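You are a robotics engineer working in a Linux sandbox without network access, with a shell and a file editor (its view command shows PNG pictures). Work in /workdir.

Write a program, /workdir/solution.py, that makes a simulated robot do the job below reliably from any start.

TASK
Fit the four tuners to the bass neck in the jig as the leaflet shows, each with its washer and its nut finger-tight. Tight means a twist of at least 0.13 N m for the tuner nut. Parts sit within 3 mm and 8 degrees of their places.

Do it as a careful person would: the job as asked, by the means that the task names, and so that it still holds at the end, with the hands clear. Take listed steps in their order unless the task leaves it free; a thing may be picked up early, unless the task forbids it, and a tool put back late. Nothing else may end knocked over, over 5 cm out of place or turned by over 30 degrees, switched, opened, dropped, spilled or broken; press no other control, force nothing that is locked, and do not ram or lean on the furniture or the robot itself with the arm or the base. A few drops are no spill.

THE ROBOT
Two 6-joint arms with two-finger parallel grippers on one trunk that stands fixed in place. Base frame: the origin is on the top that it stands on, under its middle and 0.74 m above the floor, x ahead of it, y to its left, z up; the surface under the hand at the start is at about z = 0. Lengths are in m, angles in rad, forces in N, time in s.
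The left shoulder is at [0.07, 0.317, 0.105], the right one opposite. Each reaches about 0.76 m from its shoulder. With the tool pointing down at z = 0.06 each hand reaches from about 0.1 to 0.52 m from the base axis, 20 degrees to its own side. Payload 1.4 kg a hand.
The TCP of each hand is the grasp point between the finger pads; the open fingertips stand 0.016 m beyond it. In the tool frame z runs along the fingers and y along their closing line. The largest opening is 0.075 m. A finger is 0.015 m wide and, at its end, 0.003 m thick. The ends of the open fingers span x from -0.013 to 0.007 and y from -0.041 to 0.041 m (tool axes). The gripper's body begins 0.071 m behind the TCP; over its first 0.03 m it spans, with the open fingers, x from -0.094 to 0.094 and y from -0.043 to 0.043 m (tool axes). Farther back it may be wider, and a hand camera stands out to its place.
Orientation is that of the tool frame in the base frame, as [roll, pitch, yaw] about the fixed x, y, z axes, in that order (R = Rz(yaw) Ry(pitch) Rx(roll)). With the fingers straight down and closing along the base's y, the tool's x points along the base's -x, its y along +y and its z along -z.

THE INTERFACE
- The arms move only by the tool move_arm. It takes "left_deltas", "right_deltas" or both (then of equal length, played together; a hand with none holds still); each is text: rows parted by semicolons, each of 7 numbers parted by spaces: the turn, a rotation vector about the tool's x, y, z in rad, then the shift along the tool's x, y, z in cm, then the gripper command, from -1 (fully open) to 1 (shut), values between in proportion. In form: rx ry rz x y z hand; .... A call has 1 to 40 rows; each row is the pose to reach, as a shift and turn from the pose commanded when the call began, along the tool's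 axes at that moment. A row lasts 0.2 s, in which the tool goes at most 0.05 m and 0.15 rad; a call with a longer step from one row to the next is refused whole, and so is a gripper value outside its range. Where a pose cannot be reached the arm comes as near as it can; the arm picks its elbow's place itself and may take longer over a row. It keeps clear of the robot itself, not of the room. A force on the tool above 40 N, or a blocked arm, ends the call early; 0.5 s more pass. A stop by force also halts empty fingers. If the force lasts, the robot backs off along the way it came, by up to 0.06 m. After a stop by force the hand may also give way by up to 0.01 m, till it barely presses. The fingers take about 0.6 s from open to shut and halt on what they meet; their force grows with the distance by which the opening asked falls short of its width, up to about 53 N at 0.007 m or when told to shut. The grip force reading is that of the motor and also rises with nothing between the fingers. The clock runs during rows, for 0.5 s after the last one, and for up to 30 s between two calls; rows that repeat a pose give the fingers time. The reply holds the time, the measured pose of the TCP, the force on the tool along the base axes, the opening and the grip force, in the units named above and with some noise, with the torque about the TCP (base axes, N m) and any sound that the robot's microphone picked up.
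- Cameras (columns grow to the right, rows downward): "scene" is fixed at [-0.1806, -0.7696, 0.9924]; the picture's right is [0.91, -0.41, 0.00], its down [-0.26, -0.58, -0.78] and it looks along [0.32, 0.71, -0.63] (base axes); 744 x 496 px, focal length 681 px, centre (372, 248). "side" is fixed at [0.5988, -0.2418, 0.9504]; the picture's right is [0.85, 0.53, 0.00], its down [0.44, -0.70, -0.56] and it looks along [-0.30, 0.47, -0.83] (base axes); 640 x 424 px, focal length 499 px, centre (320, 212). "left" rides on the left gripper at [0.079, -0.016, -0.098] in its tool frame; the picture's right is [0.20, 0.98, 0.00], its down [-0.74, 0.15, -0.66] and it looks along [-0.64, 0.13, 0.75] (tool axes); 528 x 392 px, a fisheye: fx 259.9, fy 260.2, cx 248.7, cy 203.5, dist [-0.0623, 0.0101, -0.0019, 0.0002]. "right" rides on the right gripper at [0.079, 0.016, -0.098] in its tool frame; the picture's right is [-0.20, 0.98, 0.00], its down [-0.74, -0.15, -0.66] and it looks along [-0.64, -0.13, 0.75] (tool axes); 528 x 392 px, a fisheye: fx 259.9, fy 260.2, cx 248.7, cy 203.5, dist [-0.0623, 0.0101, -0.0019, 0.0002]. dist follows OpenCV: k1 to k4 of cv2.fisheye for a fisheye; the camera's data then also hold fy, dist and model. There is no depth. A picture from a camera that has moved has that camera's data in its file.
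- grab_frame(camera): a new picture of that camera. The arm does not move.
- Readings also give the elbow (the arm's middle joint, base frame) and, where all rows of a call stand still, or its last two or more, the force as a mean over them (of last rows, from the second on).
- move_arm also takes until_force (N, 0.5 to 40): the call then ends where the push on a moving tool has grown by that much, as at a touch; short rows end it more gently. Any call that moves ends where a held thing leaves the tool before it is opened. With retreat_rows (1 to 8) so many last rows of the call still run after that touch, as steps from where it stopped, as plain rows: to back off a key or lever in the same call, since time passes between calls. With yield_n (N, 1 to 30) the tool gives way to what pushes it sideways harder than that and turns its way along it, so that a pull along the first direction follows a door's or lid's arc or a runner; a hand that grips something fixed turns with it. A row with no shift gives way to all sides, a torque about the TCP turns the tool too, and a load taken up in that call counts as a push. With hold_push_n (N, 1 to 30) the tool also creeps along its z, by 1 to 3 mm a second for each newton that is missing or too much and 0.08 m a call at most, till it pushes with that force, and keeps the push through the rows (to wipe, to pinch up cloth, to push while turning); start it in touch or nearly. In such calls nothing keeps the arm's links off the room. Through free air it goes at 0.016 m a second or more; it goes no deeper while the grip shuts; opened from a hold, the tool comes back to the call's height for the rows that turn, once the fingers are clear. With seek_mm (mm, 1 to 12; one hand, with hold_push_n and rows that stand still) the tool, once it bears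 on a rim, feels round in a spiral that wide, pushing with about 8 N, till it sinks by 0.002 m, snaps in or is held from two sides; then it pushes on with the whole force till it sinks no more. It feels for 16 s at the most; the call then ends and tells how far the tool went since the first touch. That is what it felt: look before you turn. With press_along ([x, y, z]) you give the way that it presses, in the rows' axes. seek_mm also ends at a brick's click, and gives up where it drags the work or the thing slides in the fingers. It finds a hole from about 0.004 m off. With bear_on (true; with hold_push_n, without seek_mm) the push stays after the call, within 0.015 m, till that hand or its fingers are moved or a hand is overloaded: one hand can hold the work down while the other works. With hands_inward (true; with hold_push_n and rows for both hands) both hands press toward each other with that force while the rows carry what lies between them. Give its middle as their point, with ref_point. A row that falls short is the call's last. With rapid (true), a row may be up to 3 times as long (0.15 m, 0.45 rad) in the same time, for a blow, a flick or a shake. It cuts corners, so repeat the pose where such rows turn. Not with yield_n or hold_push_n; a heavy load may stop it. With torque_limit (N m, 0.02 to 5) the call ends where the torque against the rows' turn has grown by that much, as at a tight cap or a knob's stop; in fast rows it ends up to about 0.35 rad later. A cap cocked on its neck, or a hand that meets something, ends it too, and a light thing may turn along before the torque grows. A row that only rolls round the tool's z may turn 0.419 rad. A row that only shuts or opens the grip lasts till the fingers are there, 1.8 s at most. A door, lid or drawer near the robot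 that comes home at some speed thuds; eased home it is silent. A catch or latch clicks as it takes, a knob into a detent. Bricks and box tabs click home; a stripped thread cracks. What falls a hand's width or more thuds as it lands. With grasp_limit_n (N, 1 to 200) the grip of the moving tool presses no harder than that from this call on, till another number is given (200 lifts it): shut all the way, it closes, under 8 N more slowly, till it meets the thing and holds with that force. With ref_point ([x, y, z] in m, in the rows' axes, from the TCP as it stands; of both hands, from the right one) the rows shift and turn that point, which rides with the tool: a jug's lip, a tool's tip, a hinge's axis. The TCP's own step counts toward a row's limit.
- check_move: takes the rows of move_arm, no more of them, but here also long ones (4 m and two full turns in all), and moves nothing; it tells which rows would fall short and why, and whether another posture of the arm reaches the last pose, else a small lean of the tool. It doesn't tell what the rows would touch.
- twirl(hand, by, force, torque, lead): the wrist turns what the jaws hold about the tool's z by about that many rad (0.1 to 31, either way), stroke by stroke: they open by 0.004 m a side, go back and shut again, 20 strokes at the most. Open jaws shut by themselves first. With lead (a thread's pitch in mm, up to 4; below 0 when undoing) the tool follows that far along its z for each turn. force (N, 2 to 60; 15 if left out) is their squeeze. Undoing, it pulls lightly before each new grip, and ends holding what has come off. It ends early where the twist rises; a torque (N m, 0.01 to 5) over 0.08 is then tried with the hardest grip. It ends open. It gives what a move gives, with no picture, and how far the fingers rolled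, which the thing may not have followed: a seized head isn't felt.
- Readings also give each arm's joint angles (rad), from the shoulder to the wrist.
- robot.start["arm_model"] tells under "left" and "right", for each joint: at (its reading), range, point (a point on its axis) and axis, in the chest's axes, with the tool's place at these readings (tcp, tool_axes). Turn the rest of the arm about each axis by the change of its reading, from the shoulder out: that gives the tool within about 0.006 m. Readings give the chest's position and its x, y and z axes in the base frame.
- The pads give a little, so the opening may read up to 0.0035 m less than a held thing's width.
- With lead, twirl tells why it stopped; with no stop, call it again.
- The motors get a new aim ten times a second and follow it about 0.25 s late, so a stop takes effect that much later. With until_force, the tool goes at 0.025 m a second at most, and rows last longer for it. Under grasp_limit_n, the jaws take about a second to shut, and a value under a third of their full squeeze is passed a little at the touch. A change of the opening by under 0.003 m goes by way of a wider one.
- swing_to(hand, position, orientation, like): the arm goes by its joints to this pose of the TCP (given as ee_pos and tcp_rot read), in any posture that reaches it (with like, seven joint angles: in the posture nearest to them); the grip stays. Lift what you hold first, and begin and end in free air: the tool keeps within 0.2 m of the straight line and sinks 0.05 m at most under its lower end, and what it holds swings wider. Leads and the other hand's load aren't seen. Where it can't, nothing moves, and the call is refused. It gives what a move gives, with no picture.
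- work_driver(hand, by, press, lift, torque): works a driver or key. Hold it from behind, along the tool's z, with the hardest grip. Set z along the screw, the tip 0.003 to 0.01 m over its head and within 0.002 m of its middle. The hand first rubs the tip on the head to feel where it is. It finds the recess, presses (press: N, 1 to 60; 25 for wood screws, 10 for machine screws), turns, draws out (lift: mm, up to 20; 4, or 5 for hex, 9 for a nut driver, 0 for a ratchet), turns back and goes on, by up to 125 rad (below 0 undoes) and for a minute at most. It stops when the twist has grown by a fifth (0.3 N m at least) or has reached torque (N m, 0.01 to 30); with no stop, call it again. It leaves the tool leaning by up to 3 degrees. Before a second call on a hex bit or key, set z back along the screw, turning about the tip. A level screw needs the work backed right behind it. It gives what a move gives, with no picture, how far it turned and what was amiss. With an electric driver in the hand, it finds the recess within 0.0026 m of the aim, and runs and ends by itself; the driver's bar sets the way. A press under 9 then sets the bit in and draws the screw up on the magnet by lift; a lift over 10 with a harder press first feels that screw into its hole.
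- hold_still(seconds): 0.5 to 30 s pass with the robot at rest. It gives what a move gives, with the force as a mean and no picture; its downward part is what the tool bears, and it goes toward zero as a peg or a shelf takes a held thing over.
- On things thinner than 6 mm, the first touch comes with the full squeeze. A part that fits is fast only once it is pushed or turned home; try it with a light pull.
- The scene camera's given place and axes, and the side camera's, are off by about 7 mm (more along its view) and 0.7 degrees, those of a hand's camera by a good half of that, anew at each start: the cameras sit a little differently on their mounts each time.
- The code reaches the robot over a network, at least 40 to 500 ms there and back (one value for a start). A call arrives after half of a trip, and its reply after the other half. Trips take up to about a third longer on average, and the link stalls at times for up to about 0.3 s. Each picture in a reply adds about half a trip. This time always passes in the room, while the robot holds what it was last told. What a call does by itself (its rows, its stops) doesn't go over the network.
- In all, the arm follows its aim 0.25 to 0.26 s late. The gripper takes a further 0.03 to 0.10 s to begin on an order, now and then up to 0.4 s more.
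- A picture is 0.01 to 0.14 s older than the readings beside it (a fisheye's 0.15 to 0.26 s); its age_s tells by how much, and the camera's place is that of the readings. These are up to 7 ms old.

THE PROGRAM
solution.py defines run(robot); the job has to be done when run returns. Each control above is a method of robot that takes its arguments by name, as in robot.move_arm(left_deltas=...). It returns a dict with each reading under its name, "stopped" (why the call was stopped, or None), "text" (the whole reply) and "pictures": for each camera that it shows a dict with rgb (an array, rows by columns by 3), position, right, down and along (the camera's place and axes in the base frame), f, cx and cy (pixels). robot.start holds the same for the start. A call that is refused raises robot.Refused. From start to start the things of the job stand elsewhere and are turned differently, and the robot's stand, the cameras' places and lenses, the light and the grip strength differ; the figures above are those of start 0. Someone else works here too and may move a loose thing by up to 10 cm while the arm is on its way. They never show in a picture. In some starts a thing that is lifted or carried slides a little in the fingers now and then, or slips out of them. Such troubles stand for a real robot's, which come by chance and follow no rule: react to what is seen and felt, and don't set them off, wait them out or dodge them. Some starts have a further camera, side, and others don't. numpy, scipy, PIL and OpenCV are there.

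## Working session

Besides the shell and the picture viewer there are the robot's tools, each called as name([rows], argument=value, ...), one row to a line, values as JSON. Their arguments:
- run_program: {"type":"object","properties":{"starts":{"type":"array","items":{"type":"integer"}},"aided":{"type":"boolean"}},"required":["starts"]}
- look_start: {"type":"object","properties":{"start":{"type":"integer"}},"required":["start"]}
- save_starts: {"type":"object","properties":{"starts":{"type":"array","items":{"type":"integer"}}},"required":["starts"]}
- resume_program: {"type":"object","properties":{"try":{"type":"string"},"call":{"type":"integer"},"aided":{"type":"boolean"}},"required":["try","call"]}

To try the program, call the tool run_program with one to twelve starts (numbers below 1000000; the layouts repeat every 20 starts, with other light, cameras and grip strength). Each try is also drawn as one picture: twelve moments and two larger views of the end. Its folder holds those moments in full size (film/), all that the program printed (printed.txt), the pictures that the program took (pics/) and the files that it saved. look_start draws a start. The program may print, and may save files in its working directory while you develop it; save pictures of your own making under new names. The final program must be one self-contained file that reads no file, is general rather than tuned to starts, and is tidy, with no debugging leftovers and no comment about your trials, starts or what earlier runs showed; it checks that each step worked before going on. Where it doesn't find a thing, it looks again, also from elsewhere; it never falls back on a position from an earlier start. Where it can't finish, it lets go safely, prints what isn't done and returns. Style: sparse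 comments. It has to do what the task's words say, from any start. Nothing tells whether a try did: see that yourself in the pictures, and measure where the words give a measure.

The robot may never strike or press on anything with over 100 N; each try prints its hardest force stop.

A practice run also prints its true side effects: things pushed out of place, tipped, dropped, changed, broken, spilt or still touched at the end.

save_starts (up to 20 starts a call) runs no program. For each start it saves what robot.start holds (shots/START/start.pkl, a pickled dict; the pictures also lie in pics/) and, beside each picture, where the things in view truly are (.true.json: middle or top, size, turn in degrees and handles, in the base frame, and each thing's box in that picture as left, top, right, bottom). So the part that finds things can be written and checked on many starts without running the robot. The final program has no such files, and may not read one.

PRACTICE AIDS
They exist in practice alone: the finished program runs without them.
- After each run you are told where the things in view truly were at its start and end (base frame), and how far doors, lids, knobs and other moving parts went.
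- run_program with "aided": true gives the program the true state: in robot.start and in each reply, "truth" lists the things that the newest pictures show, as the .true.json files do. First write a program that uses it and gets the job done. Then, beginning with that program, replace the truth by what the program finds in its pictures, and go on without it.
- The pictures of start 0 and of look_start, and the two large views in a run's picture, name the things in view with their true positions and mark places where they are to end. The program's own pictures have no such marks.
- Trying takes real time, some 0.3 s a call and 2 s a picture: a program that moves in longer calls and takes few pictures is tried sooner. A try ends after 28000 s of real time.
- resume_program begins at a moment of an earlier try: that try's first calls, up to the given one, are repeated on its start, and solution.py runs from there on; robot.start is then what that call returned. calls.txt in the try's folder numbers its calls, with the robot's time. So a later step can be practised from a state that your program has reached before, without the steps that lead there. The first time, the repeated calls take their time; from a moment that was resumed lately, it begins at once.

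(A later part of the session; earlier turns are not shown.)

```bash
cd /workdir; cat src/b_wparts.py src/c_estimate.py
```

```text
# ---------------------------------------------------------------- the small parts (mm)
# A part's origin is the middle of its underside; a tuner's is under its post, with x along the key.

def upward(corners, z, hole=0., cell=3.5):
    """Points spread over a level face: place, normal, area."""
    corners = np.array(corners, np.float32)
    grid = np.mgrid[-60:60:cell, -60:60:cell].reshape(2, -1).T
    return np.array([(x * MM, y * MM, z * MM, 0, 0, 1, cell ** 2) for x, y in grid
                     if cv2.pointPolygonTest(corners, (x, y), True) > .8 and np.hypot(x, y) > hole])


def band(r, n, z, normal, area, phase=0.):
    return np.c_[ring(r, n, z, phase) * MM, np.broadcast_to(normal, (n, 3)), np.full(n, area / n)]


def polygon(r, n):
    return ring(r, n)[:, :2]


class Loose:
    spread, stuck, rake_height = (.003, .003, 1e-5, 1e-5, 1e-5, .1), False, .001
    rakes = np.vstack([ring(r, 24) for r in (.008, .014, .02, .026)])


class Tuner(Loose):
    name, width, height, grip, leeway, weight = 'tuner', .0135, .054, .021, .003, .9
    turns, slides = np.arange(0, 360, 10) * DEG, np.arange(0, .031, .005)
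    housing = box(-12.2, 12.2, -16.8, 12.5)
    paddle = np.array([(32, -17.1), (44.3, -25), (53.1, -19), (53.1, -3), (44.3, 3), (32, -4.9)])
    solids = [prism(housing, 0, 11), prism(np.r_[paddle[1:5], [(12, -8.4), (12, -13.6)]], 2, 9.5),
              prism(polygon(7.3, 8), 11, 54)]
    shape = np.r_[outline(housing, 10.5, 9, METAL, (-1, .05)),
                  outline(box(-11.8, 11.8, -16.4, 12.1), 10.5, 9, METAL, (.25, 1), weight=.4),
                  outline(paddle, 9.3, (5, 4, 5, 4, 5, 0), METAL, (-1, .05), trim=.15),
                  outline(paddle, 9.3, (5, 4, 5, 4, 5, 0), METAL, (.25, 1), trim=.15, weight=.4),
                  circle(0, 0, 53.4, 4.7, 12, METAL, (-1, 0))]
    faces = np.r_[upward(housing, 10.5, 8), upward(paddle, 9.3), upward(box(13, 32, -13.6, -8.4), 8)]
    gleam, guesses = 200, [[flat(0, 0, 0, yaw) @ flat(-.0425, .011) for yaw in np.arange(0, 360, 7.5) * DEG]]


class Washer(Loose):
    name, width, height, grip, leeway, weight = 'washer', .025, .002, -.003, .0016, 0
    turns, slides = np.arange(0, 360, 10) * DEG, (0, .002)
    solids = [prism(polygon(12.8, 12), 0, 2)]
    shape = np.r_[circle(0, 0, 2, 12.5, 28, METAL), circle(0, 0, 2, 7.7, 16, METAL, NEAR, .5, True)]
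    faces = np.r_[band(9, 12, 2, (0, 0, 1), 135), band(11.3, 12, 2, (0, 0, 1), 165, .26)]
    gleam, guesses = 90, [[np.eye(4)]]


class Nut(Loose):
    name, width, height, grip, leeway, weight = 'nut', .019, .007, .0012, .0016, .1
    turns, slides, rake_height = np.arange(0, 360, 60) * DEG, (0, .003), .003
    solids = [prism(polygon(11, 6), 0, 7)]
    shape = np.r_[outline(polygon(10.9, 6), 7, 5, METAL, trim=.12), circle(0, 0, 7, 7.1, 18, METAL, inward=True)]
    faces = np.vstack([band(r, 6, z, (0, 0, z / 3.5 - 1), 40, phase * DEG)
                       for z in (0, 7) for r, phase in ((9.3, 0), (8.3, 15), (8.3, 30), (8.3, 45))]
                      + [band(9.9, 6, z, ring(1, 6, 0, 30 * DEG), 115, phase * DEG)
                         for z in (2, 5) for phase in (15, 45)])
    gleam, guesses = 40, [[flat(0, 0, 0, yaw) for yaw in np.arange(0, 60, 10) * DEG]]


class LeaningNut(Nut):
    spread, stuck = (.002, .002, .001, .15, .15, .15), True
    gleam, guesses = 15, [[flat(0, 0, .0085, way * DEG) @ frame(turn=(0, tilt * DEG, 0)) @ flat(0, 0, -.0035, spin * DEG)
                           for way in range(0, 360, 20) for spin in (0, 30)] for tilt in (30, 45, 60)]


class UprightNut(Nut):
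    """It stands on one flat, with x through its hole, and shows the opposite one."""
    height, stuck, rake_height, rakes = .019, True, .012, ring(.018, 2)
    solids = [prism(box(-3.5, 3.5, -11, 11), 0, 19)]
    shape = outline(box(-3.5, 3.5, -5.4, 5.4), 19, (5, 7, 5, 7), METAL, trim=.15)
    faces = upward(box(-4, 4, -6, 6), 19, cell=1.5)
    spread = (.002, .002, .001, .1, .1, .15)
    gleam, guesses = 30, [[flat(0, 0, 0, yaw * DEG) @ frame(turn=(0, tilt * DEG, 0)) for yaw in range(0, 360, 15)]
                          for tilt in (0, 18)]


class Part:
    def __init__(self, kind, T):
        self.kind, self.T, self.post, self.doubts, self.stuck = kind, T, None, 0, kind.stuck

    def solids(self):
        return [at(self.T, solid * MM) for solid in self.kind.solids]

    @property
    def middle(self):
        return at(self.T, (0, 0, self.kind.height / 2))


def shine(views, kind, poses):
    """For each pose, the bright metal (mm2) that it explains less what it wrongly expects, and all it expects."""
    X = kind.faces[:, :3] @ poses[:, :3, :3].transpose(0, 2, 1) + poses[:, None, :3, 3]
    normal = kind.faces[:, 3:6] @ poses[:, :3, :3].transpose(0, 2, 1)
    gain = total = 0
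    for view in views:
        ray = view.eye - poses[0, :3, 3]
        facing = normal @ ray / norm(ray)
        mirrors_sky = 2 * facing * normal[..., 2] - ray[2] / norm(ray) > 0
        uv = view.project(X)
        area = kind.faces[:, 6] * np.maximum(facing, 0) * mirrors_sky * sample(view.clear, uv)
        gain, total = gain + (area * (2 * sample(view.metal, uv) - 1)).sum(1), total + area.sum(1)
    return gain / len(views), total / len(views)


def nearest(views, p, count):
    views = [view for view in views if norm(view.eye - p) < .4 and view.eye[2] - p[2] > .55 * norm(view.eye - p)
             and view.sees(p + ring(.012, 8)).mean() > .8]
    return sorted(views, key=lambda view: norm(view.eye - p) ** 2 / (view.eye[2] - p[2]))[:count]


def glints(views, cell=.002):
    """Places where a patch of bright metal stands alone, the clearest first."""
    total = count = 0
    for view in views:
        metal, known = (layer.astype(np.float32) for layer in view.plan(view.metal, AREA, .011, cell))
        inner, outer = (cv2.GaussianBlur(metal * known, (0, 0), r / cell) for r in (.007, .016))
        total, count = total + (inner - outer) * known, count + known
    mean = (total / np.maximum(count, 1)).astype(np.float32)
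    i, j = np.nonzero((mean > .07) & (mean == cv2.dilate(mean, np.ones((9, 9)))))
    return np.c_[AREA[0] + i * cell, AREA[2] + j * cell, 0 * i + .011][np.argsort(-mean[i, j])]


def vanished(views, part):
    points = at(part.T, part.kind.faces[:, :3])
    return any(sample(view.table, view.project(points)).mean() > .85 for view in nearest(views, part.middle, 1))


def agrees(views, part, spread, reaches=(4, 3, 2, 2), lit=True):
    """Moves a part onto its edges. Returns the pose and how well edges and bright faces bear it out."""
    if part.kind is Tuner:
        views = [view.without([at(part.T, prism(polygon(6, 8), 11, 46) * MM)]) for view in views]
    T, agreement = fit(views, part.kind.shape, part.T, spread, reaches)
    gain, total = shine(views, part.kind, T[None])
    return T, agreement * (not lit or gain[0] > .3 * total[0] > 0)


def recognise(views, spot, kind, z):
    """The part of this kind that best explains a glint, lying on the level z; None if none does."""
    merit, found = 0, None
    for guesses in kind.guesses:
        poses = flat(*spot[:2], z) @ np.array(guesses)
        for step, reach in ((.003, .009), (.001, .002)):
            shifts = np.mgrid[-reach:reach + 1e-6:step, -reach:reach + 1e-6:step].reshape(2, -1).T
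            poses = np.repeat(poses, len(shifts), 0)
            poses[:, :2, 3] += np.tile(shifts, (len(poses) // len(shifts), 1))
            gain = shine(views, kind, poses)[0]
            poses = poses[np.argsort(-gain)[:12]]
        if gain.max() > kind.gleam:
            part = Part(kind, poses[0])
            part.T, agreement = agrees(views, part, kind.spread)
            part.merit = np.sqrt(gain.max()) * agreement
            if kind is LeaningNut and tilt_of(part.T) < .25:
                continue
            if agreement > .5 and part.merit > merit and not vanished(views, part):
                merit, found = part.merit, part
    return found
# ---------------------------------------------------------------- where hands and large things truly are

class Landmark:
    def __init__(self, slots):
        self.slots, self.origin, self.shape = slots, None, None


class Estimate:
    """Kalman filter over both arms' errors and the poses of the neck and the peg board.

    The jig stays where it was first seen; the robot's stand takes up that first error.
    """

    def __init__(self):
        self.x = np.zeros(78)
        self.cov = np.diag(np.r_[SPREAD, SPREAD, np.full(18, MM)] ** 2)
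        stand = np.zeros((78, 3))
        for first, side in ((6, 1), (36, -1)):
            stand[[first, first + 1, first + 5]] = [[.015, 0, .07 * (.3 * side - .1)], [0, .015, -.013], [0, 0, .07]]
        self.cov += stand @ stand.T
        self.random = np.random.default_rng(0)
        self.marks = {name: Landmark(slice(60 + 6 * i, 66 + 6 * i)) for i, name in enumerate(('jig', 'neck', 'board'))}

    def pose(self, name):
        mark = self.marks[name]
        return nudged(mark.origin, self.x[mark.slots])

    def place(self, name, T, shape, spread=(.006, .006, 1e-5, 1e-5, 1e-5, .04)):
        mark = self.marks[name]
        mark.origin, mark.shape = T, shape
        self.x[mark.slots] = self.cov[mark.slots] = self.cov[:, mark.slots] = 0
        self.cov[mark.slots, mark.slots] = np.diag(np.square(spread))

    def moved(self, arm, travel):
        keep = np.exp(-travel / .05)
        i = np.arange(78)[arm.slots][DRIFT]
        self.x[i] *= keep
        self.cov[i] *= keep[:, None]
        self.cov[:, i] *= keep
        self.cov[i, i] += (1 - keep ** 2) * SPREAD[DRIFT] ** 2

    def update(self, arm, view, fingers=False, seed=None):
        """Fits the camera to the edges in view and returns the names of the things that agreed with it.

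        `seed` is where the jig seems to be, if that is far from where it is.
        """
        before, info = self.x.copy(), np.linalg.inv(self.cov)
        frames = arm.frames(before[arm.slots])
        nearby = [arm.frames(before[arm.slots] + step) for step in np.eye(30) * 1e-6]
        d_tool, d_camera = (np.array([gap(near[k], frames[k]) for near in nearby]).T * 1e6 for k in (0, 1))
        shapes = {name: mark.shape for name, mark in self.marks.items() if mark.shape is not None}
        if fingers:
            shapes = {'fingers': finger_shape(arm.width)}

        def compare(name, reach, pairs=None):
            tool, view.T = arm.frames(self.x[arm.slots])
            T, shape = tool if fingers else self.pose(name), shapes[name]
            X, normal, hit, weight = pairs or view.edges(shape[(shape[:, 12] != FINE) | (reach < 4)], T, reach, not fingers)
            miss, slope = view.misses(X, normal, hit)
            J = np.zeros((len(X), 78))
            J[:, arm.slots] = -levers(X, slope, view.T) @ d_camera
            if fingers:
                J[:, arm.slots] += levers(X, slope, T) @ d_tool
            else:
                J[:, self.marks[name].slots] = levers(X, slope, T)
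            return miss, J, weight

        def descend(start, reaches):
            self.x = start.copy()
            for turn in range(12):
                A, b, agreement = info.copy(), info @ (before - self.x), {}
                for name, reach in reaches.items():
                    reach = max(2.5, reach * .8 ** turn)
                    miss, J, weight = compare(name, reach)
                    w = trust(miss, weight, reach)
                    A, b, agreement[name] = A + J.T @ (J * w[:, None]), b - J.T @ (w * miss), share(miss, weight)
                self.x += np.linalg.solve(A, b)
                if max(reaches.values()) * .8 ** turn < 1.6:
                    break
            worst, support = min(agreement, key=agreement.get), sum(map(np.prod, agreement.values()))
            if agreement[worst][0] > .5:
                enough = fingers or support > 6 * max(reaches.values()) - 12
                return (support, self.x, A, set(reaches)) if enough else nothing
            rest = {name: reach for name, reach in reaches.items() if name != worst}
            return descend(start, rest) if rest else nothing

        result = nothing = (0, before, info, set())
        reaches, view.T, start = {}, frames[1], before
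        if seed is not None:
            corners = np.repeat(prism(JIG_HEAD, 0, 16) * MM, 2, 0)
            pairs = at(self.pose('jig'), corners), np.tile(np.eye(2), (8, 1)), view.project(at(seed, corners)), None
            miss, J, _ = compare('jig', 0, pairs)
            self.x = start = before - np.linalg.solve(info + J.T @ J / 9, J.T @ miss / 9)
        for name in shapes:
            J = compare(name, 2)[1]
            if len(J) > 8:
                reaches[name] = np.clip(3.5 * np.sqrt(np.median(((J @ self.cov) * J).sum(1))), 3, 18 if fingers else 12)
        for attempt in range(12 if reaches else 0):
            offset = 2 * self.random.multivariate_normal(np.zeros(78), self.cov, method='cholesky') if attempt else 0
            result = max(result, descend(start + offset, reaches), key=lambda result: result[0])
            if len(result[3]) == len(reaches) or (result[3] and max(reaches.values()) < 4):
                break
        self.x, self.cov = result[1], np.linalg.inv(result[2])
        view.T = arm.frames(self.x[arm.slots])[1]
        view.missed = set(reaches) - result[3]
        return result[3]
```

```bash
cd /workdir; cat src/d_arm.py src/e_bench.py
```

```text
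# ---------------------------------------------------------------- moving an arm

FRICTION = np.array([5, 10, 8, 6, 5, 6.5]) * MM
STIFFNESS = np.array([80, 80, 80, 30, 30, 30.])
DROOP = np.array([0, 2, 1.5, 0, 0, 0]) * MM
SHAKE = np.array([5, 10, -10, 9, 3, 8]) * MM
OPEN, SPARE, TIP = .075, .012, np.array([0, 0, .016])


class Stopped(Trouble):
    """The robot ended a move early."""


def paced(side, way, pace):
    """Rows of joint aims along the waypoints, easing in and out."""
    dense = np.vstack([np.linspace(a, b, 8, endpoint=False) for a, b in zip(way, way[1:])] + [way[-1]])
    poses = [forward(side, q) for q in dense]
    steps = np.array([gap(B, A) for A, B in zip(poses, poses[1:])])
    clock = np.r_[0, np.cumsum(np.maximum(norm(steps[:, :3]) / .04, norm(steps[:, 3:]) / .13) + 1e-9)] / pace
    n = int(clock[-1]) + 3
    speed = np.minimum(np.minimum(np.arange(1, n + 1), np.arange(n, 0, -1)), 2.5)
    times = np.cumsum(speed) / speed.sum() * clock[-1]
    return list(np.array([np.interp(times, clock, joint) for joint in dense.T]).T)


class Arm:
    def __init__(self, job, name):
        self.job, self.name = job, name
        self.side = 1 if name == 'right' else -1
        self.slots = slice(0, 30) if name == 'right' else slice(30, 60)
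        self.q = None
        self.note(job.robot.start)
        self.aim, self.opening, self.home = self.q.copy(), OPEN, self.reading[:3, 3] - root(self.side)
        self.offsets, self.adrift = [], False
        self.carry(None)

    def carry(self, part, hold=None):
        self.part, self.hold, self.droop = part, hold, DROOP

    def note(self, reply):
        self.reading = frame(reply[self.name + '_ee_pos'],
                             Rotation.from_euler('xyz', reply[self.name + '_tcp_rot']).as_rotvec())
        q, self.q = self.q, backward(self.side, self.reading)
        if q is not None:
            self.job.estimate.moved(self, np.maximum(abs(self.q - q) - .002, 0))
        self.width = reply[self.name + '_width']
        self.force = np.array(reply.get(self.name + '_mean force', reply[self.name + '_force']))
        self.twist = reply[self.name + '_torque'][2]

    def frames(self, error):
        tool = true_tool(self.side, self.q, self.aim - self.q, error)
        return tool, tool @ frame(error[:3], error[3:6]) @ camera_mount(self.side)

    @property
    def tool(self):
        return self.frames(self.job.estimate.x[self.slots])[0]

    @property
    def foot(self):
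        return root(self.side) + self.job.estimate.x[self.slots][BASE][:3]

    def reach(self, points):
        return norm((points - self.foot)[..., :2])

    def joints(self, T):
        """The joint readings at which the tool truly stands at T."""
        aim = T
        for _ in range(3):
            true = true_tool(self.side, backward(self.side, aim), np.zeros(6), self.job.estimate.x[self.slots])
            aim = nudged(aim, gap(T, true))
        return backward(self.side, aim)

    def leaned(self, T, margin=.05):
        """T, leaned outward as far as the wrist needs."""
        out = T[:3, 3] - self.foot
        axis = np.array([out[1], -out[0], 0]) / norm(out[:2])
        for lean in np.arange(0, 1, .04):
            leaning = nudged(T, np.r_[0, 0, 0, axis * lean])
            if room(self.joints(leaning)) > margin:
                return leaning
        raise Trouble('a place is out of reach')

    def outward(self, p):
        return np.arctan2(*(p - self.foot)[1::-1])

    def aim_for(self, q, push=0):
        """The aim at which the joints rest at q while the tool bears its load and pushes with this force."""
        T, force = forward(self.side, q), push + UP * (self.part.kind.weight if self.part else 0)
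        rates = np.array([forward(self.side, q + step)[:3, 3] - T[:3, 3] for step in np.eye(6) * 1e-6]) * 1e6
        return q - self.droop + rates @ force / STIFFNESS

    def play(self, path, **options):
        for first in range(0, len(path), 40):
            rows, base = path[first:first + 40], inv(forward(self.side, self.aim))
            steps = [gap(base @ forward(self.side, q), np.eye(4)) for q in rows]
            text = ';'.join(' '.join(f'{x:.5f}' for x in (*s[3:], *100 * s[:3], 1 - 2 * self.opening / OPEN))
                            for s in steps)
            reply = self.job.call('move_arm', **{self.name + '_deltas': text}, **options)
            self.aim = rows[-1]
            if reply['stopped'] or 'out of reach' in reply['text']:
                self.aim, self.adrift = self.q.copy(), True
                log(reply['text'].split('\n')[-1], reply['stopped'], self.force)
                raise Stopped(f"the {self.name} arm stopped: {reply['stopped'] or 'out of reach'}")
        return reply

    def anchor(self):
        """Sets the robot's own aim anew, which an early stop has left uncertain."""
        if self.adrift:
            T, self.adrift = forward(self.side, self.aim), False
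            self.job.call('swing_to', hand=self.name, position=T[:3, 3].tolist(), like=np.insert(self.q, 2, 0).tolist(),
                          orientation=Rotation.from_matrix(T[:3, :3]).as_euler('xyz').tolist())

    def grip(self, opening):
        self.opening = opening
        self.play([self.aim])

    def follow(self, *legs, pace=1., push=0, **options):
        """Goes through the poses of each leg; the aims lead the joints by their friction."""
        q, path = self.q, [self.aim]
        for poses in legs:
            way = [q] + [self.joints(T) for T in poses]
            if min(map(room, way[1:])) < min(room(q), 0) - .02:
                raise Trouble('a place is out of reach')
            if abs(way[-1] - q).max() > .002 or np.any(push):
                aims = [self.aim_for(b, push) + FRICTION * np.tanh((b - a) / .004) for a, b in zip(way, way[1:])]
                path += paced(self.side, path[-1:] + aims, pace)
            q = way[-1]
        self.play(path[1:] + path[-1:], **options)

    def straight(self, T, start=None):
        start = self.tool if start is None else start
        twist = gap(T, start)
        n = int(max(norm(twist[:3]) / .015, norm(twist[3:]) / .05)) + 1
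        return [nudged(start, twist * (i + 1) / n) for i in range(n)]

    def line(self, T, pace=.4, push=0):
        self.follow(self.straight(T), pace=pace, push=push)

    def miss(self, T, point=TIP):
        return at(self.tool, point) - at(T, point)

    def shake(self, aim, size=1., rows=12):
        """A fading tremble about an aim, which frees the joints from their friction."""
        tremble = [aim + SHAKE * size * s * (-1) ** i for i, s in enumerate(np.linspace(2, .3, rows))]
        self.play(paced(self.side, [self.aim, aim], .4)[1:-1] + tremble + [aim] * 2)

    def settle(self, T, within=.001, point=TIP, tries=3):
        for _ in range(tries):
            goal = self.joints(T)
            self.shake(self.aim_for(goal))
            self.droop = self.droop + .4 * np.clip(self.q - goal, -.01, .01)
            log(' settle', self.miss(T, point) / MM, self.droop / MM)
            if norm(self.miss(T, point) * [1, 1, .6]) < within:
                return
        self.adrift |= norm(self.miss(T, point)) > .003

    def take(self, picture):
        view = View(picture)
        seen = view.T @ inv(camera_mount(self.side))
        self.offsets.append(self.reading[:3, 3] - seen[:3, 3])
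        self.q = backward(self.side, frame(np.median(self.offsets, 0)) @ seen)
        view.T = self.frames(self.job.estimate.x[self.slots])[1]
        return view

    @property
    def holds(self):
        return self.part is not None and self.width > .45 * self.part.kind.width

    def hull(self, T):
        """The outermost points of the hand, its camera and the wrist."""
        wrist = at(T, -TCP)
        corners = at(T, [(-.094, -.043, -.071), (-.094, .043, -.071), (0, -.06, -.07), (0, .06, -.07), (.11, 0, -.09)])
        return np.r_[corners, at(flat(*wrist, self.outward(wrist)), [(.085, -.03, 0), (.085, .03, 0)])]

    def cramped(self, T):
        """Whether the hand would come too near the arm's own foot or the trunk."""
        camera, trunk = at(T, (.079, 0, -.098)), (self.job.right.foot + self.job.left.foot) / 2 - (.06, 0, 0)
        return (self.reach(at(T, -TCP)) < .148 or (self.reach(camera) < .095 and camera[2] < .2)
                or (T[2, 3] < .08 and norm((self.hull(T) - trunk)[:, :2]).min() < .085))

    def solids(self):
        return [at(self.tool, solid) for solid in hand_solids(self.width)]
# ---------------------------------------------------------------- the bench

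SOLIDS = {'jig': [prism(JIG_HEAD, 0, 16), prism(JIG_BAR, 0, 10), prism(CRADLE, 0, 42)],
          'board': [prism(BOARD, 0, 8)] + [prism(polygon(6.5, 8) + (s * u, v), 8, 20 if s > 0 else 16)
                                             for u, v in PEGS for s in (1, -1)],
          'neck': [prism(HEAD, 0, 14), prism([(-21, 80), (21, 80), (28, 454), (-28, 454)], 0, 31)]}


CELL = .004


def footprint(solid):
    return cv2.convexHull(solid[:, :2].astype(np.float32))


def inside(solid, p, margin=0.):
    return cv2.pointPolygonTest(footprint(solid), (float(p[0]), float(p[1])), True) > -margin


def cells(points):
    return (np.asarray(points)[..., 1::-1] - (AREA[2], AREA[0])) / CELL


class Bench:
    """The robot's two arms and what they have seen."""

    def __init__(self, robot):
        self.robot, self.estimate = robot, Estimate()
        self.arms = self.right, self.left = Arm(self, 'right'), Arm(self, 'left')
        self.parts, self.ground, self.neck_on = [], False, False
        self.hints, self.glints, self.surveys, self.searched, self.fickle = [], [], 0, None, 0

    def call(self, name, **arguments):
        try:
            reply = getattr(self.robot, name)(**arguments)
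        except self.robot.Refused as refusal:
            raise Trouble(f'a move was refused: {refusal}') from None
        for arm in self.arms:
            arm.note(reply)
            if arm.part:
                arm.part.T = arm.tool @ arm.hold
        return reply

    def whim(self):
        """A little chance in each choice, so that what went wrong is not tried the same way again."""
        return self.fickle * self.estimate.random.random()

    def picture(self, arm):
        return arm.take(self.robot.grab_frame(camera=arm.name)['pictures'][arm.name])

    def look(self, arm, view=None, seed=None):
        view = (view or self.picture(arm)).without(arm.solids())
        masked = view.without(self.solids())
        before = arm.tool  # log
        view.agreed = self.estimate.update(arm, masked, seed=seed)
        if not view.agreed and 'jig' in masked.missed and seed is None:
            seed, score = search([view], 'jig', .012)
            if score > .35:
                view.agreed = self.estimate.update(arm, masked, seed=seed)
        view.T, view.missed = masked.T, masked.missed
        log('look', arm.name, view.agreed, view.missed or '', mm(gap(arm.tool, before)))
        return view

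    def fixtures(self, names=tuple(SOLIDS)):
        return [at(self.estimate.pose(name), solid * MM) for name in names for solid in SOLIDS[name]
                if self.estimate.marks[name].origin is not None]

    def floors(self, p, kind):
        """The heights at which a part of this kind may lie near p."""
        jig, board = self.fixtures(['jig']), self.fixtures(['board'])
        if kind is Washer and any(inside(peg, p, .004) for peg in board[1::2]):
            return [WASHER_SEAT]
        if kind is Tuner:
            return [0] + [solid[:, 2].max() for solid in jig[:1] if inside(solid, p, .03)]
        grounds = jig[:2] + board[:1] + self.fixtures(['neck'])[:self.neck_on]
        if kind.stuck:
            return [0] * any(inside(solid, p, .025) or kind is UprightNut for solid in self.fixtures())
        under = max((solid[:, 2].max() for solid in grounds if inside(solid, p, -.005)), default=0)
        return {max(solid[:, 2].max(), under) for solid in grounds if inside(solid, p, .008)} | {under}

    def chart(self, views):
        """Maps how far each place lies inside ground that is neither table nor a known thing."""
        for view in views:
            table, known = view.plan(view.table, AREA, 0, CELL)
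            self.ground = self.ground | ((table > .5) & known)
        ground = self.ground.astype(np.uint8)
        for solid in self.fixtures():
            cv2.fillConvexPoly(ground, cv2.convexHull(cells(solid).round().astype(np.int32)), 1)
        ground = cv2.morphologyEx(ground, cv2.MORPH_CLOSE, cv2.getStructuringElement(cv2.MORPH_ELLIPSE, (11, 11)))
        ground[[0, -1]] = ground[:, [0, -1]] = 0
        self.strange = CELL * (cv2.distanceTransform(1 - ground, cv2.DIST_L2, 5)
                               - cv2.distanceTransform(ground, cv2.DIST_L2, 5))

    def strangeness(self, points):
        return sample(self.strange, np.clip(cells(points), 0, np.array(self.strange.shape[::-1]) - 1)).ravel()

    def solids(self, skip=None):
        return [solid for part in self.parts if part is not skip for solid in part.solids()]

    def admit(self, views, spot, kinds):
        """Adds the part that lies at a spot, if there is one."""
        solids = self.solids()
        if any(inside(solid, spot, .004) for solid in solids):
            return None
        views = [view.without(solids) for view in nearest(views, spot, 3)]
        found = [recognise(views, spot, kind, z) for kind in kinds for z in self.floors(spot, kind) if views]
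        for part in sorted(filter(None, found), key=lambda part: -part.merit):
            taken = solids + self.fixtures(['neck', 'board'] if part.kind is Tuner else ['neck'])[self.neck_on:]
            if not any(inside(a, b.mean(0)) for a in taken for b in part.solids()):
                self.parts.append(part)
                return part

    def discover(self, views):
        """Brings the list of parts up to date, and notes the glints that stay unexplained."""
        self.chart(views)
        views = [view.without(self.fixtures(['neck'])[1:]) for view in views]
        self.parts = [part for part in self.parts if part.post is not None or not vanished(views, part)]
        spots = [p for p in glints(views) if self.strangeness(p[None]) < -.008
                 and all(arm.reach(p) > .085 for arm in self.arms)]
        for u, v in PEGS:
            self.admit(views, at(self.estimate.pose('board'), np.array([u, v, 15]) * MM), [Washer])
        for kinds in ([Tuner], [Washer, Nut, LeaningNut]):
            for spot in spots:
                self.admit(views, spot, kinds)
        known = self.solids() + self.fixtures(['neck']) + self.fixtures(['jig'])[:1]
        self.glints = sorted((p for p in spots if not any(inside(solid, p, .008) for solid in known)),
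                             key=lambda p: not any(inside(solid, p, .02) for solid in self.fixtures()))

    def lose(self, part):
        self.parts.remove(part)
        self.hints.append(part.middle)
        self.searched = None

    def other(self, arm):
        return self.left if arm is self.right else self.right

    def rise(self, arm, p, heading, level=.2):
        """Moves a hand to a place high over everything."""
        arm.anchor()
        start = arm.tool
        arm.follow([arm.leaned(raised(start, max(0, min(level, p[2]) - start[2, 3])))], [arm.leaned(down(p, heading))])

    def park(self, arm):
        p = np.r_[arm.foot[:2] + np.minimum(arm.home[:2], (.27, 1)), .2]
        if norm(arm.tool[:3, 3] - p) > .03:
            self.rise(arm, p, 0)

    def find_jig(self, arm, places):
        """Looks from one place after another until the arm's camera is fitted to the jig."""
        for x, y in places:
            p = np.array([x, y, .17])
            self.rise(arm, p, arm.outward(p) / 2)
            view = self.picture(arm)
            self.estimate.update(arm, view, fingers=True)
            T, score = search([view.without(arm.solids())], 'jig', .012)
            log(arm.name, 'jig', T[:2, 3] / MM, round(score, 2))
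            if score < .35:
                continue
            if self.estimate.marks['jig'].origin is None:
                self.estimate.place('jig', T, jig_shape(), [1e-5] * 6)
            view = self.look(arm, view, seed=T)
            if 'jig' in view.agreed:
                return view
        raise Trouble('the jig is not to be seen')

    def tour(self, arm, places):
        """Pictures from places over the jig; each survey takes them a little elsewhere."""
        arm.opening = .004
        aside, views = .025 * self.surveys % .07 * np.array([np.cos(2 * self.surveys), np.sin(2 * self.surveys), 0]), []
        for u, v, heading in places:
            p = at(self.estimate.pose('jig'), (u, v, .16)) + aside
            p[0] = max(p[0], arm.foot[0] + .14)
            self.rise(arm, p, heading * DEG)
            views.append(self.look(arm))
        return views

    def locate(self, views):
        """Finds the neck and the peg board, unless their places are known."""
        for name, z, shape in (('neck', .02, neck_shape(True)), ('board', .008, board_shape())):
            if self.estimate.marks[name].shape is None:
                guess, reaches = search(views, name, z)[0], (10, 8, 6, 4, 3, 2, 2)
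                T, agreement = fit(views, shape, guess, (.006, .006, 1e-5, 1e-5, 1e-5, .04), reaches)
                spread = .004, .004, 1e-5, 1e-5, 1e-5, .02
                log(name, T[:2, 3] / MM, round(agreement, 2))
                if agreement < .45 and name == 'neck':
                    T, agreement = best(fit(views, shape, raised(guess, z), (.01, .01, .01, .06, .15, .04), reaches)
                                        for z in (.01, .025, .04, .055))
                    spread = .002, .002, .002, .01, .02, .01
                    log(name, 'raised', T[:3, 3] / MM, round(agreement, 2))
                if agreement > .45:
                    self.estimate.place(name, T, shape, spread)

    def survey(self):
        """Both hands look over the whole bench."""
        marks, first = self.estimate.marks, self.ground is False
        self.park(self.left)
        if first:
            self.find_jig(self.right, [(.26, -.1), (.26, 0), (.2, -.2), (.33, -.15)])
        marks['board'].shape = None
        if not self.neck_on:
            marks['neck'].shape = None
        self.locate(self.tour(self.right, [(0, 0, 0), (.12, .02, 0), (.06, .13, 20)]))
        views = self.tour(self.right, [(-.05, .13, 0), (.1, .11, 10), (.13, -.01, 0), (0, -.03, 0)])
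        self.park(self.right)
        if first:
            places = at(self.estimate.pose('jig'), [(0, .12, 0), (.03, .07, 0), (-.04, .1, 0)])
            self.find_jig(self.left, places[:, :2])
        views += self.tour(self.left, [(.08, .22, -20), (-.06, .3, 0), (.09, .37, 0), (-.05, .47, 0), (.12, .5, 0)])
        self.locate(views)
        self.surveys += 1
        if marks['neck'].shape is None or marks['board'].origin is None:
            raise Trouble('the neck or the peg board is not to be seen')
        self.discover(views)

    def wake(self):
        for arm in self.arms:
            self.estimate.update(arm, arm.take(self.robot.start['pictures'][arm.name]), fingers=True)
            arm.follow([arm.leaned(raised(arm.tool, .21 - arm.tool[2, 3]))])
```

```bash
cd /workdir; cat src/f_hands.py
```

```text
# ---------------------------------------------------------------- picking up and putting down

def hand_points(width):
    """Points on the fingers and the corners of the gripper's body, in the tool frame."""
    rows = [(x, y, -71) for x in (-94, 0, 94) for y in (-43, 43)]
    for z in np.r_[16, 13:-50:-5]:
        far, thick = np.interp(z, (-54, 13, 16), (-68, -7, -4)), np.interp(z, (-54, -10, 16), (25, 7, 3))
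        rows += [(x, s * (width / 2 / MM + t), z) for x in np.linspace(far, 6.5, int((6.5 - far) / 7) + 2)
                 for s in (-1, 1) for t in (0, thick)]
    return np.array(rows) * MM


class Obstacles:
    """Upright prisms around some solids, and the table. Height above them counts fourfold."""

    def __init__(self, solids):
        self.planes = np.zeros((len(solids) + 1, 16, 4)) - [0, 0, 0, 1]
        self.planes[:, -1] = 0, 0, 4, 0
        for planes, solid in zip(self.planes, solids):
            hull = cv2.approxPolyDP(footprint(solid), 3e-4, True)[:15, 0]
            out = (np.roll(hull, -1, 0) - hull)[:, ::-1] * [1, -1]
            out /= norm(out)[:, None]
            planes[:len(hull), :2], planes[:len(hull), 3] = out, -(solid[:, :2] @ out.T).max(0)
            planes[-1, 3] = -4 * solid[:, 2].max()

    def distances(self, points):
        return (self.planes[..., :3] @ points.T + self.planes[..., 3:]).max(1).min(0)

    def clearance(self, points):
        return self.distances(points).min()


def openness(points, solids):
    """How far places lie from the nearest solid, seen from above."""
    return Obstacles([solid + UP for solid in solids]).distances(points * [1, 1, 0] + UP / 2)


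def fingertips(heading, pitch):
    """The tool pose with the fingertips' lowest corner on the level of the origin."""
    return down(UP * .006 * abs(np.sin(pitch)), heading, pitch) @ frame(-TIP)


class Hands(Bench):
    @property
    def fitter(self):
        """The arm that is best placed for the jig's head."""
        return min(self.arms, key=lambda arm: abs(arm.reach(self.estimate.pose('jig')[:3, 3]) - .27))

    def obstacles(self, skip=None):
        return Obstacles(self.fixtures() + self.solids(skip))

    def travel(self, arm, T):
        """Takes a hand over whatever is in the way; a load is carried no higher than it has to be."""
        arm.anchor()
        start, obstacles = arm.tool, self.obstacles(arm.part)
        points = hand_points(arm.opening if arm.part is None else arm.width)
        if arm.part:
            points = np.vstack([points] + [at(inv(start), solid) for solid in arm.part.solids()])
        lowest = max(min(start[2, 3], .13), T[2, 3], 0 if arm.part or apart(start, T) < .02 else .095)
        for level in np.arange(lowest, max(lowest, .2) + .01, .01):
            over = [arm.leaned(raised(P, max(level - P[2, 3], 0))) for P in (start, T)]
            way = np.linspace(*map(arm.joints, over), 3 + int(apart(start, T) / .02 + norm(gap(start, T)[3:]) / .3))
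            tools = (true_tool(arm.side, q, np.zeros(6), self.estimate.x[arm.slots]) for q in way)
            if min(map(room, way)) > .03 and all(obstacles.clearance(at(tool, points) - [0, 0, .008]) > .012 for tool in tools):
                break
        arm.follow(over[:1], over[1:], [T])

    def effort(self, arm, T, points, obstacles, lift):
        """How awkward a tool pose is; infinite if it does not fit or cannot be left upward."""
        q = arm.joints(T)
        slack = min(room(q), room(arm.joints(raised(T, lift))))
        clear = obstacles.clearance(at(T, points)) if slack > .04 and not arm.cramped(T) else 0
        if clear < .0015:
            return np.inf
        return (3 * tilt_of(T) + .2 * q[5] ** 2 + 4 * max(.2 - slack, 0) + 300 * max(.0045 - clear, 0)
                + 30 * max(self.strangeness(arm.hull(T)).max() + .01, 0) + self.whim())

    def grasps(self, arm, part, steepest, askew=False):
        """The ways to take hold of a part, easiest first: (effort, tool pose)."""
        kind, obstacles = part.kind, self.obstacles(part)
        levels = [(0, kind.grip)] + [(.2, .0005)] * (kind.grip < 0)
        turns = [(0, 0)] + [(.5, a * DEG) for a in (15, 30, 45) if askew and kind is Nut]
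        points = np.r_[hand_points(kind.width), hand_points(kind.width + SPARE)]
        found = []
        for (low, z), (off, turn), heading, pitch in product(levels, turns, kind.turns, range(-steepest, steepest + 1, 10)):
            T = part.T @ flat(0, 0, z) @ fingertips(heading + turn, pitch * DEG)
            effort = self.effort(arm, T, points, obstacles, kind.height - kind.grip + .02)
            if effort < np.inf:
                found.append((low + off + effort, T))
        return sorted(found, key=lambda pair: pair[0])

    def stance(self, arm, part, hold, places, lift):
        """The easiest of the places for a part held so: (effort, the part's pose)."""
        obstacles, points = self.obstacles(part), hand_points(part.kind.width + SPARE)
        return min(((self.effort(arm, T @ inv(hold), points, obstacles, lift), T) for T in places),
                   key=lambda pair: pair[0], default=(np.inf, None))

    def confirm(self, view, part):
        """Fits a lying part to a close view; whether it is there."""
        views = [view.without(self.solids(part))]
        T, agreement = agrees(views, part, part.kind.spread, (8, 6, 4, 3, 2, 2))
        log(' confirm', part.kind.name, round(agreement, 2), mm(gap(T, part.T)))
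        if agreement < .5:
            spot = at(part.T, -part.kind.guesses[0][0][:3, 3] + [0, 0, .007])
            found = recognise(views, spot, part.kind, part.T[2, 3])
            if found is None:
                return False
            T = found.T
        part.T = T
        return True

    def pick(self, arm, part, T):
        kind, hold = part.kind, inv(T) @ part.T
        self.park(self.other(arm))
        arm.opening = kind.width + SPARE
        self.travel(arm, raised(T, part.T[2, 3] + kind.height + .016 - at(T, TIP)[2]))
        if not (self.confirm(self.look(arm), part) or self.confirm(self.look(arm), part)):
            self.lose(part)
            raise Trouble(f'a {kind.name} is no longer where it was')
        turn = wrap(yaw_of(part.T @ inv(hold)) - yaw_of(T), 60 * DEG) if kind is Nut else 0
        T = nudged(T, np.r_[part.T[:3, 3] - (T @ hold)[:3, 3], 0, 0, turn])
        if self.obstacles(part).clearance(at(T, hand_points(arm.opening))) < 0 or room(arm.joints(T)) < .02:
            raise Trouble(f'a {kind.name} lies otherwise than it seemed to')
        arm.follow(arm.straight(raised(T, .008)), arm.straight(T, raised(T, .008)), pace=.4)
        log(' down', arm.miss(T) / MM, arm.force)
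        if norm(arm.miss(T)) > kind.leeway:
            arm.settle(T, kind.leeway)
        if norm(arm.miss(T)) > kind.leeway + .0025:
            raise Trouble(f'the fingers do not get down round a {kind.name}')
        if kind is Washer and at(T, TIP)[2] > part.T[2, 3]:
            arm.line(T, .2, -3 * UP)
        hold = inv(arm.tool) @ part.T
        hold[1, 3] -= at(hold, (0, 0, kind.grip if kind is Tuner else kind.height / 2))[1]
        arm.grip(0)
        log(' grip', kind.name, round(arm.width / MM, 1), arm.miss(T) / MM, arm.force)
        if not kind.width - .0045 < arm.width < kind.width + .004:
            self.lose(part)
            raise Trouble(f'the fingers missed a {kind.name}')
        part.source = part.T
        arm.carry(part, hold)
        arm.line(raised(T, .018))
        self.check_hold(arm)

    def check_hold(self, arm):
        """Measures how the part sits in the fingers; whether it was made out."""
        view, part = self.look(arm), arm.part
        if not arm.holds:
            raise Trouble(f'a {part.kind.name} has slipped out')
        fits = [agrees([view], Part(part.kind, arm.tool @ flat(0, 0, slide) @ arm.hold),
                       (.0015, .0015, .002 if slide else .0007, .04, .04, .06), (6, 4, 3, 2, 2), False)
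                for slide in part.kind.slides]
        T, agreement = fits[0] if fits[0][1] > .6 else best(fits)
        log(' hold', round(agreement, 2), mm(gap(inv(arm.tool) @ T, arm.hold)), round(arm.width / MM, 1))
        if agreement > .45:
            part.T, arm.hold = T, inv(arm.tool) @ T
        return agreement > .45

    def let_go(self, arm):
        part = arm.part
        arm.carry(None)
        arm.grip(part.kind.width + SPARE)
        return part

    def withdraw(self, arm, z):
        """Draws the fingertips straight up to a level."""
        if at(arm.tool, TIP)[2] < z:
            arm.line(arm.leaned(raised(arm.tool, z - at(arm.tool, TIP)[2])), .6)

    def pocket(self, post):
        u, v = HOLES[post]
        return self.estimate.pose('jig') @ flat(u * MM, v * MM, POCKET_FLOOR, 0 if u > 0 else np.pi)

    def reserved(self):
        """The room that the neck and its tuners take up in the jig."""
        return ([at(self.estimate.pose('jig'), solid * MM) for solid in SOLIDS['neck']]
                + [solid for post in range(4) for solid in Part(Tuner, self.pocket(post)).solids()])

    def loose(self, kind):
        return sorted((part for part in self.parts if issubclass(part.kind, kind) and part.post is None),
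                      key=lambda part: apart(part.T, self.estimate.pose('jig')) + .3 * self.whim())

    def free_spots(self, part):
        """Clear places on the table within easy reach of the fitting arm, the best for the part first."""
        grid = np.mgrid[.11:.48:.01, -.34:.56:.01, 0:1].reshape(3, -1).T
        reach, strange = self.fitter.reach(grid), self.strangeness(grid)
        clear = np.minimum(openness(grid, self.fixtures() + self.solids(part)), openness(grid, self.reserved()) - .012)
        cost = norm(grid - part.T[:3, 3]) - 4 * np.minimum(clear, .045) + 4 * np.maximum(strange, -.07)
        good = (reach > .19) & (reach < .42) & (strange < -.045) & (clear > .026)
        return grid[good][np.argsort(cost[good])]

    def resting_place(self, arm, part, hold, spots):
        """The pose in which a part held so can be laid down on one of the spots; None if there is none."""
        obstacles, points = self.obstacles(part), np.vstack(part.kind.solids) * MM
        for p in spots[arm.reach(spots) < .48][:60]:
            places = [flat(*p, yaw) for yaw in np.arange(0, 360, 20) * DEG]
            places = [T for T in places if obstacles.clearance(at(T, points) + [0, 0, .004]) > .01
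                      and self.strangeness(at(T, points)).max() < -.025]
            lift = max(.0005 - at(inv(hold), TIP)[2], 0)
            effort, place = self.stance(arm, part, hold, [raised(T, lift) for T in places], .03)
            if effort < 3 * tilt_of(hold) + .8 + self.fickle:
                return place

    def put_aside(self, arm):
        """Lays the part in a hand down on a free place, or else back where it came from."""
        part = arm.part
        place = self.resting_place(arm, part, arm.hold, self.free_spots(part))
        place = part.source if place is None else place
        log(' to', place[:3, 3] / MM)
        self.travel(arm, raised(place, .025) @ inv(arm.hold))
        if part.kind is Tuner:
            self.check_hold(arm)
        target = place @ inv(arm.hold)
        arm.line(target, .25)
        log(' put', arm.miss(target) / MM, arm.force)
        if abs(arm.miss(target)[2]) > .0015:
            arm.settle(target, .002, tries=1)
        self.let_go(arm)
        part.T = place if place is part.source else flat(*part.middle[:2], 0, yaw_of(part.T))
        self.withdraw(arm, place[2, 3] + max(part.kind.height, .02) + .016)

    def shift(self, part):
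        """Lays a part on a clear place within easy reach of the fitting arm; whether there was a way."""
        options = [(effort + .3 * (arm is not self.fitter), arm, T) for arm in self.arms
                   for effort, T in self.grasps(arm, part, 40, askew=True)[:3]]
        spots = self.free_spots(part)
        for effort, arm, T in sorted(options, key=lambda option: option[0]):
            if self.resting_place(arm, part, inv(T) @ part.T, spots) is not None:
                log('shift', part.kind.name, arm.name, round(effort, 2), part.T[:3, 3] / MM, round(tilt_of(T) / DEG))
                self.pick(arm, part, T)
                self.put_aside(arm)
                return True
        return False

    def rake(self, part):
        """Draws a nut or washer with the shut fingertips toward open ground, where it comes to lie flat."""
        obstacles, points, floor = self.obstacles(part), hand_points(.001), max(part.solids()[0][:, 2].min(), 0)
        walls = [solid for solid in self.fixtures() + self.solids(part) if solid[:, 2].max() > floor + .004]
        shifts = at(flat(0, 0, 0, yaw_of(part.T)), part.kind.rakes)
        worth = np.minimum(openness(part.middle + shifts, walls), .025) - .15 * norm(shifts)
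        shift = shifts[np.argmax([value + .005 * self.whim() for value in worth])]
        way, options = flat(*part.middle[:2], floor + part.kind.rake_height, np.arctan2(shift[1], shift[0])), []
        for heading in (-np.pi / 2, np.pi / 2):
            stroke = [way @ flat(s, 0) @ fingertips(heading, 0) for s in np.arange(-.018, norm(shift) - .008, .003)]
            for i, T in enumerate(stroke):
                while obstacles.clearance(at(stroke[i], points)) < .002:
                    stroke[i] = raised(stroke[i], .001)
            options += [(sum(self.effort(arm, T, points, obstacles, .04) + 50 * T[2, 3] for T in stroke), arm, stroke)
                        for arm in self.arms]
        effort, arm, stroke = min(options, key=lambda option: option[0])
        log('rake', part.kind.__name__, arm.name, round(effort, 2), part.middle / MM, shift / MM, [round(at(T, TIP)[2] / MM) for T in stroke])
        self.lose(part)
        if effort == np.inf:
            raise Trouble(f'there is no way to get at a {part.kind.name}')
        self.park(self.other(arm))
        arm.opening = .001
        self.travel(arm, raised(stroke[0], .025))
        if vanished([self.look(arm)], part):
            raise Trouble(f'a {part.kind.name} is no longer where it was')
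        arm.line(stroke[0], .3)
        arm.settle(stroke[0], .0015, tries=1)
        arm.follow(stroke, pace=.06)
        log(' raked', arm.miss(stroke[-1]) / MM, arm.force)
        self.withdraw(arm, floor + .035)

    def fetch(self, kind, places, steepest, lift):
        """Picks a part up in a hand that can set it at one of the places. Returns the hand."""
        for part in self.loose(kind):
            for _ in range(0 if part.stuck else 3):
                choice = (np.inf,)
                for arm in self.arms:
                    far = 2.5 * (arm is not self.fitter and arm.reach(places[0][:3, 3]) > .38)
                    for effort, T in self.grasps(arm, part, steepest)[:40]:
                        if far + effort >= choice[0]:
                            break
                        total = far + effort + self.stance(arm, part, inv(T) @ part.T, places, lift)[0]
                        choice = min(choice, (total, arm, T), key=lambda option: option[0])
                if choice[0] > 2.5 + self.fickle and self.shift(part):
                    continue
                if choice[0] == np.inf:
                    part.stuck = kind is not Tuner
                    break
                total, arm, T = choice
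                log('fetch', part.kind.name, arm.name, round(total, 2), part.T[:3, 3] / MM, round(tilt_of(T) / DEG))
                self.pick(arm, part, T)
                return arm
        raise Trouble(f'no {kind.name} can be picked up')

    def look_round(self, p, level):
        """Pictures of a place from three sides, from no lower than `level` and clear of walls."""
        arm = min(self.arms, key=lambda arm: abs(arm.reach(p) - .3))
        self.park(self.other(arm))
        arm.opening = .004
        obstacles, points, views = self.obstacles(), hand_points(.004), []
        inward = at(self.estimate.pose('jig'), (.07, .2, 0)) - p
        for turn in np.array([-50, 0, 50]) * DEG:
            for back, z in product(np.arange(0, .15, .02), np.arange(level, .17, .01)):
                place = p + back * inward / max(norm(inward), .14)
                way = arm.outward(place)
                place = arm.foot + at(flat(0, 0, 0, way), (np.clip(arm.reach(place), .17, .5), 0, 0))
                T = arm.leaned(flat(*place[:2], z, way + turn) @ down((.01, 0, 0)))
                if (obstacles.clearance(at(T, points) - [0, 0, .008]) > .012 and not arm.cramped(T)
                        and self.strangeness(arm.hull(T)).max() < .005):
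                    break
            self.travel(arm, T)
            views.append(self.look(arm))
        return views
```

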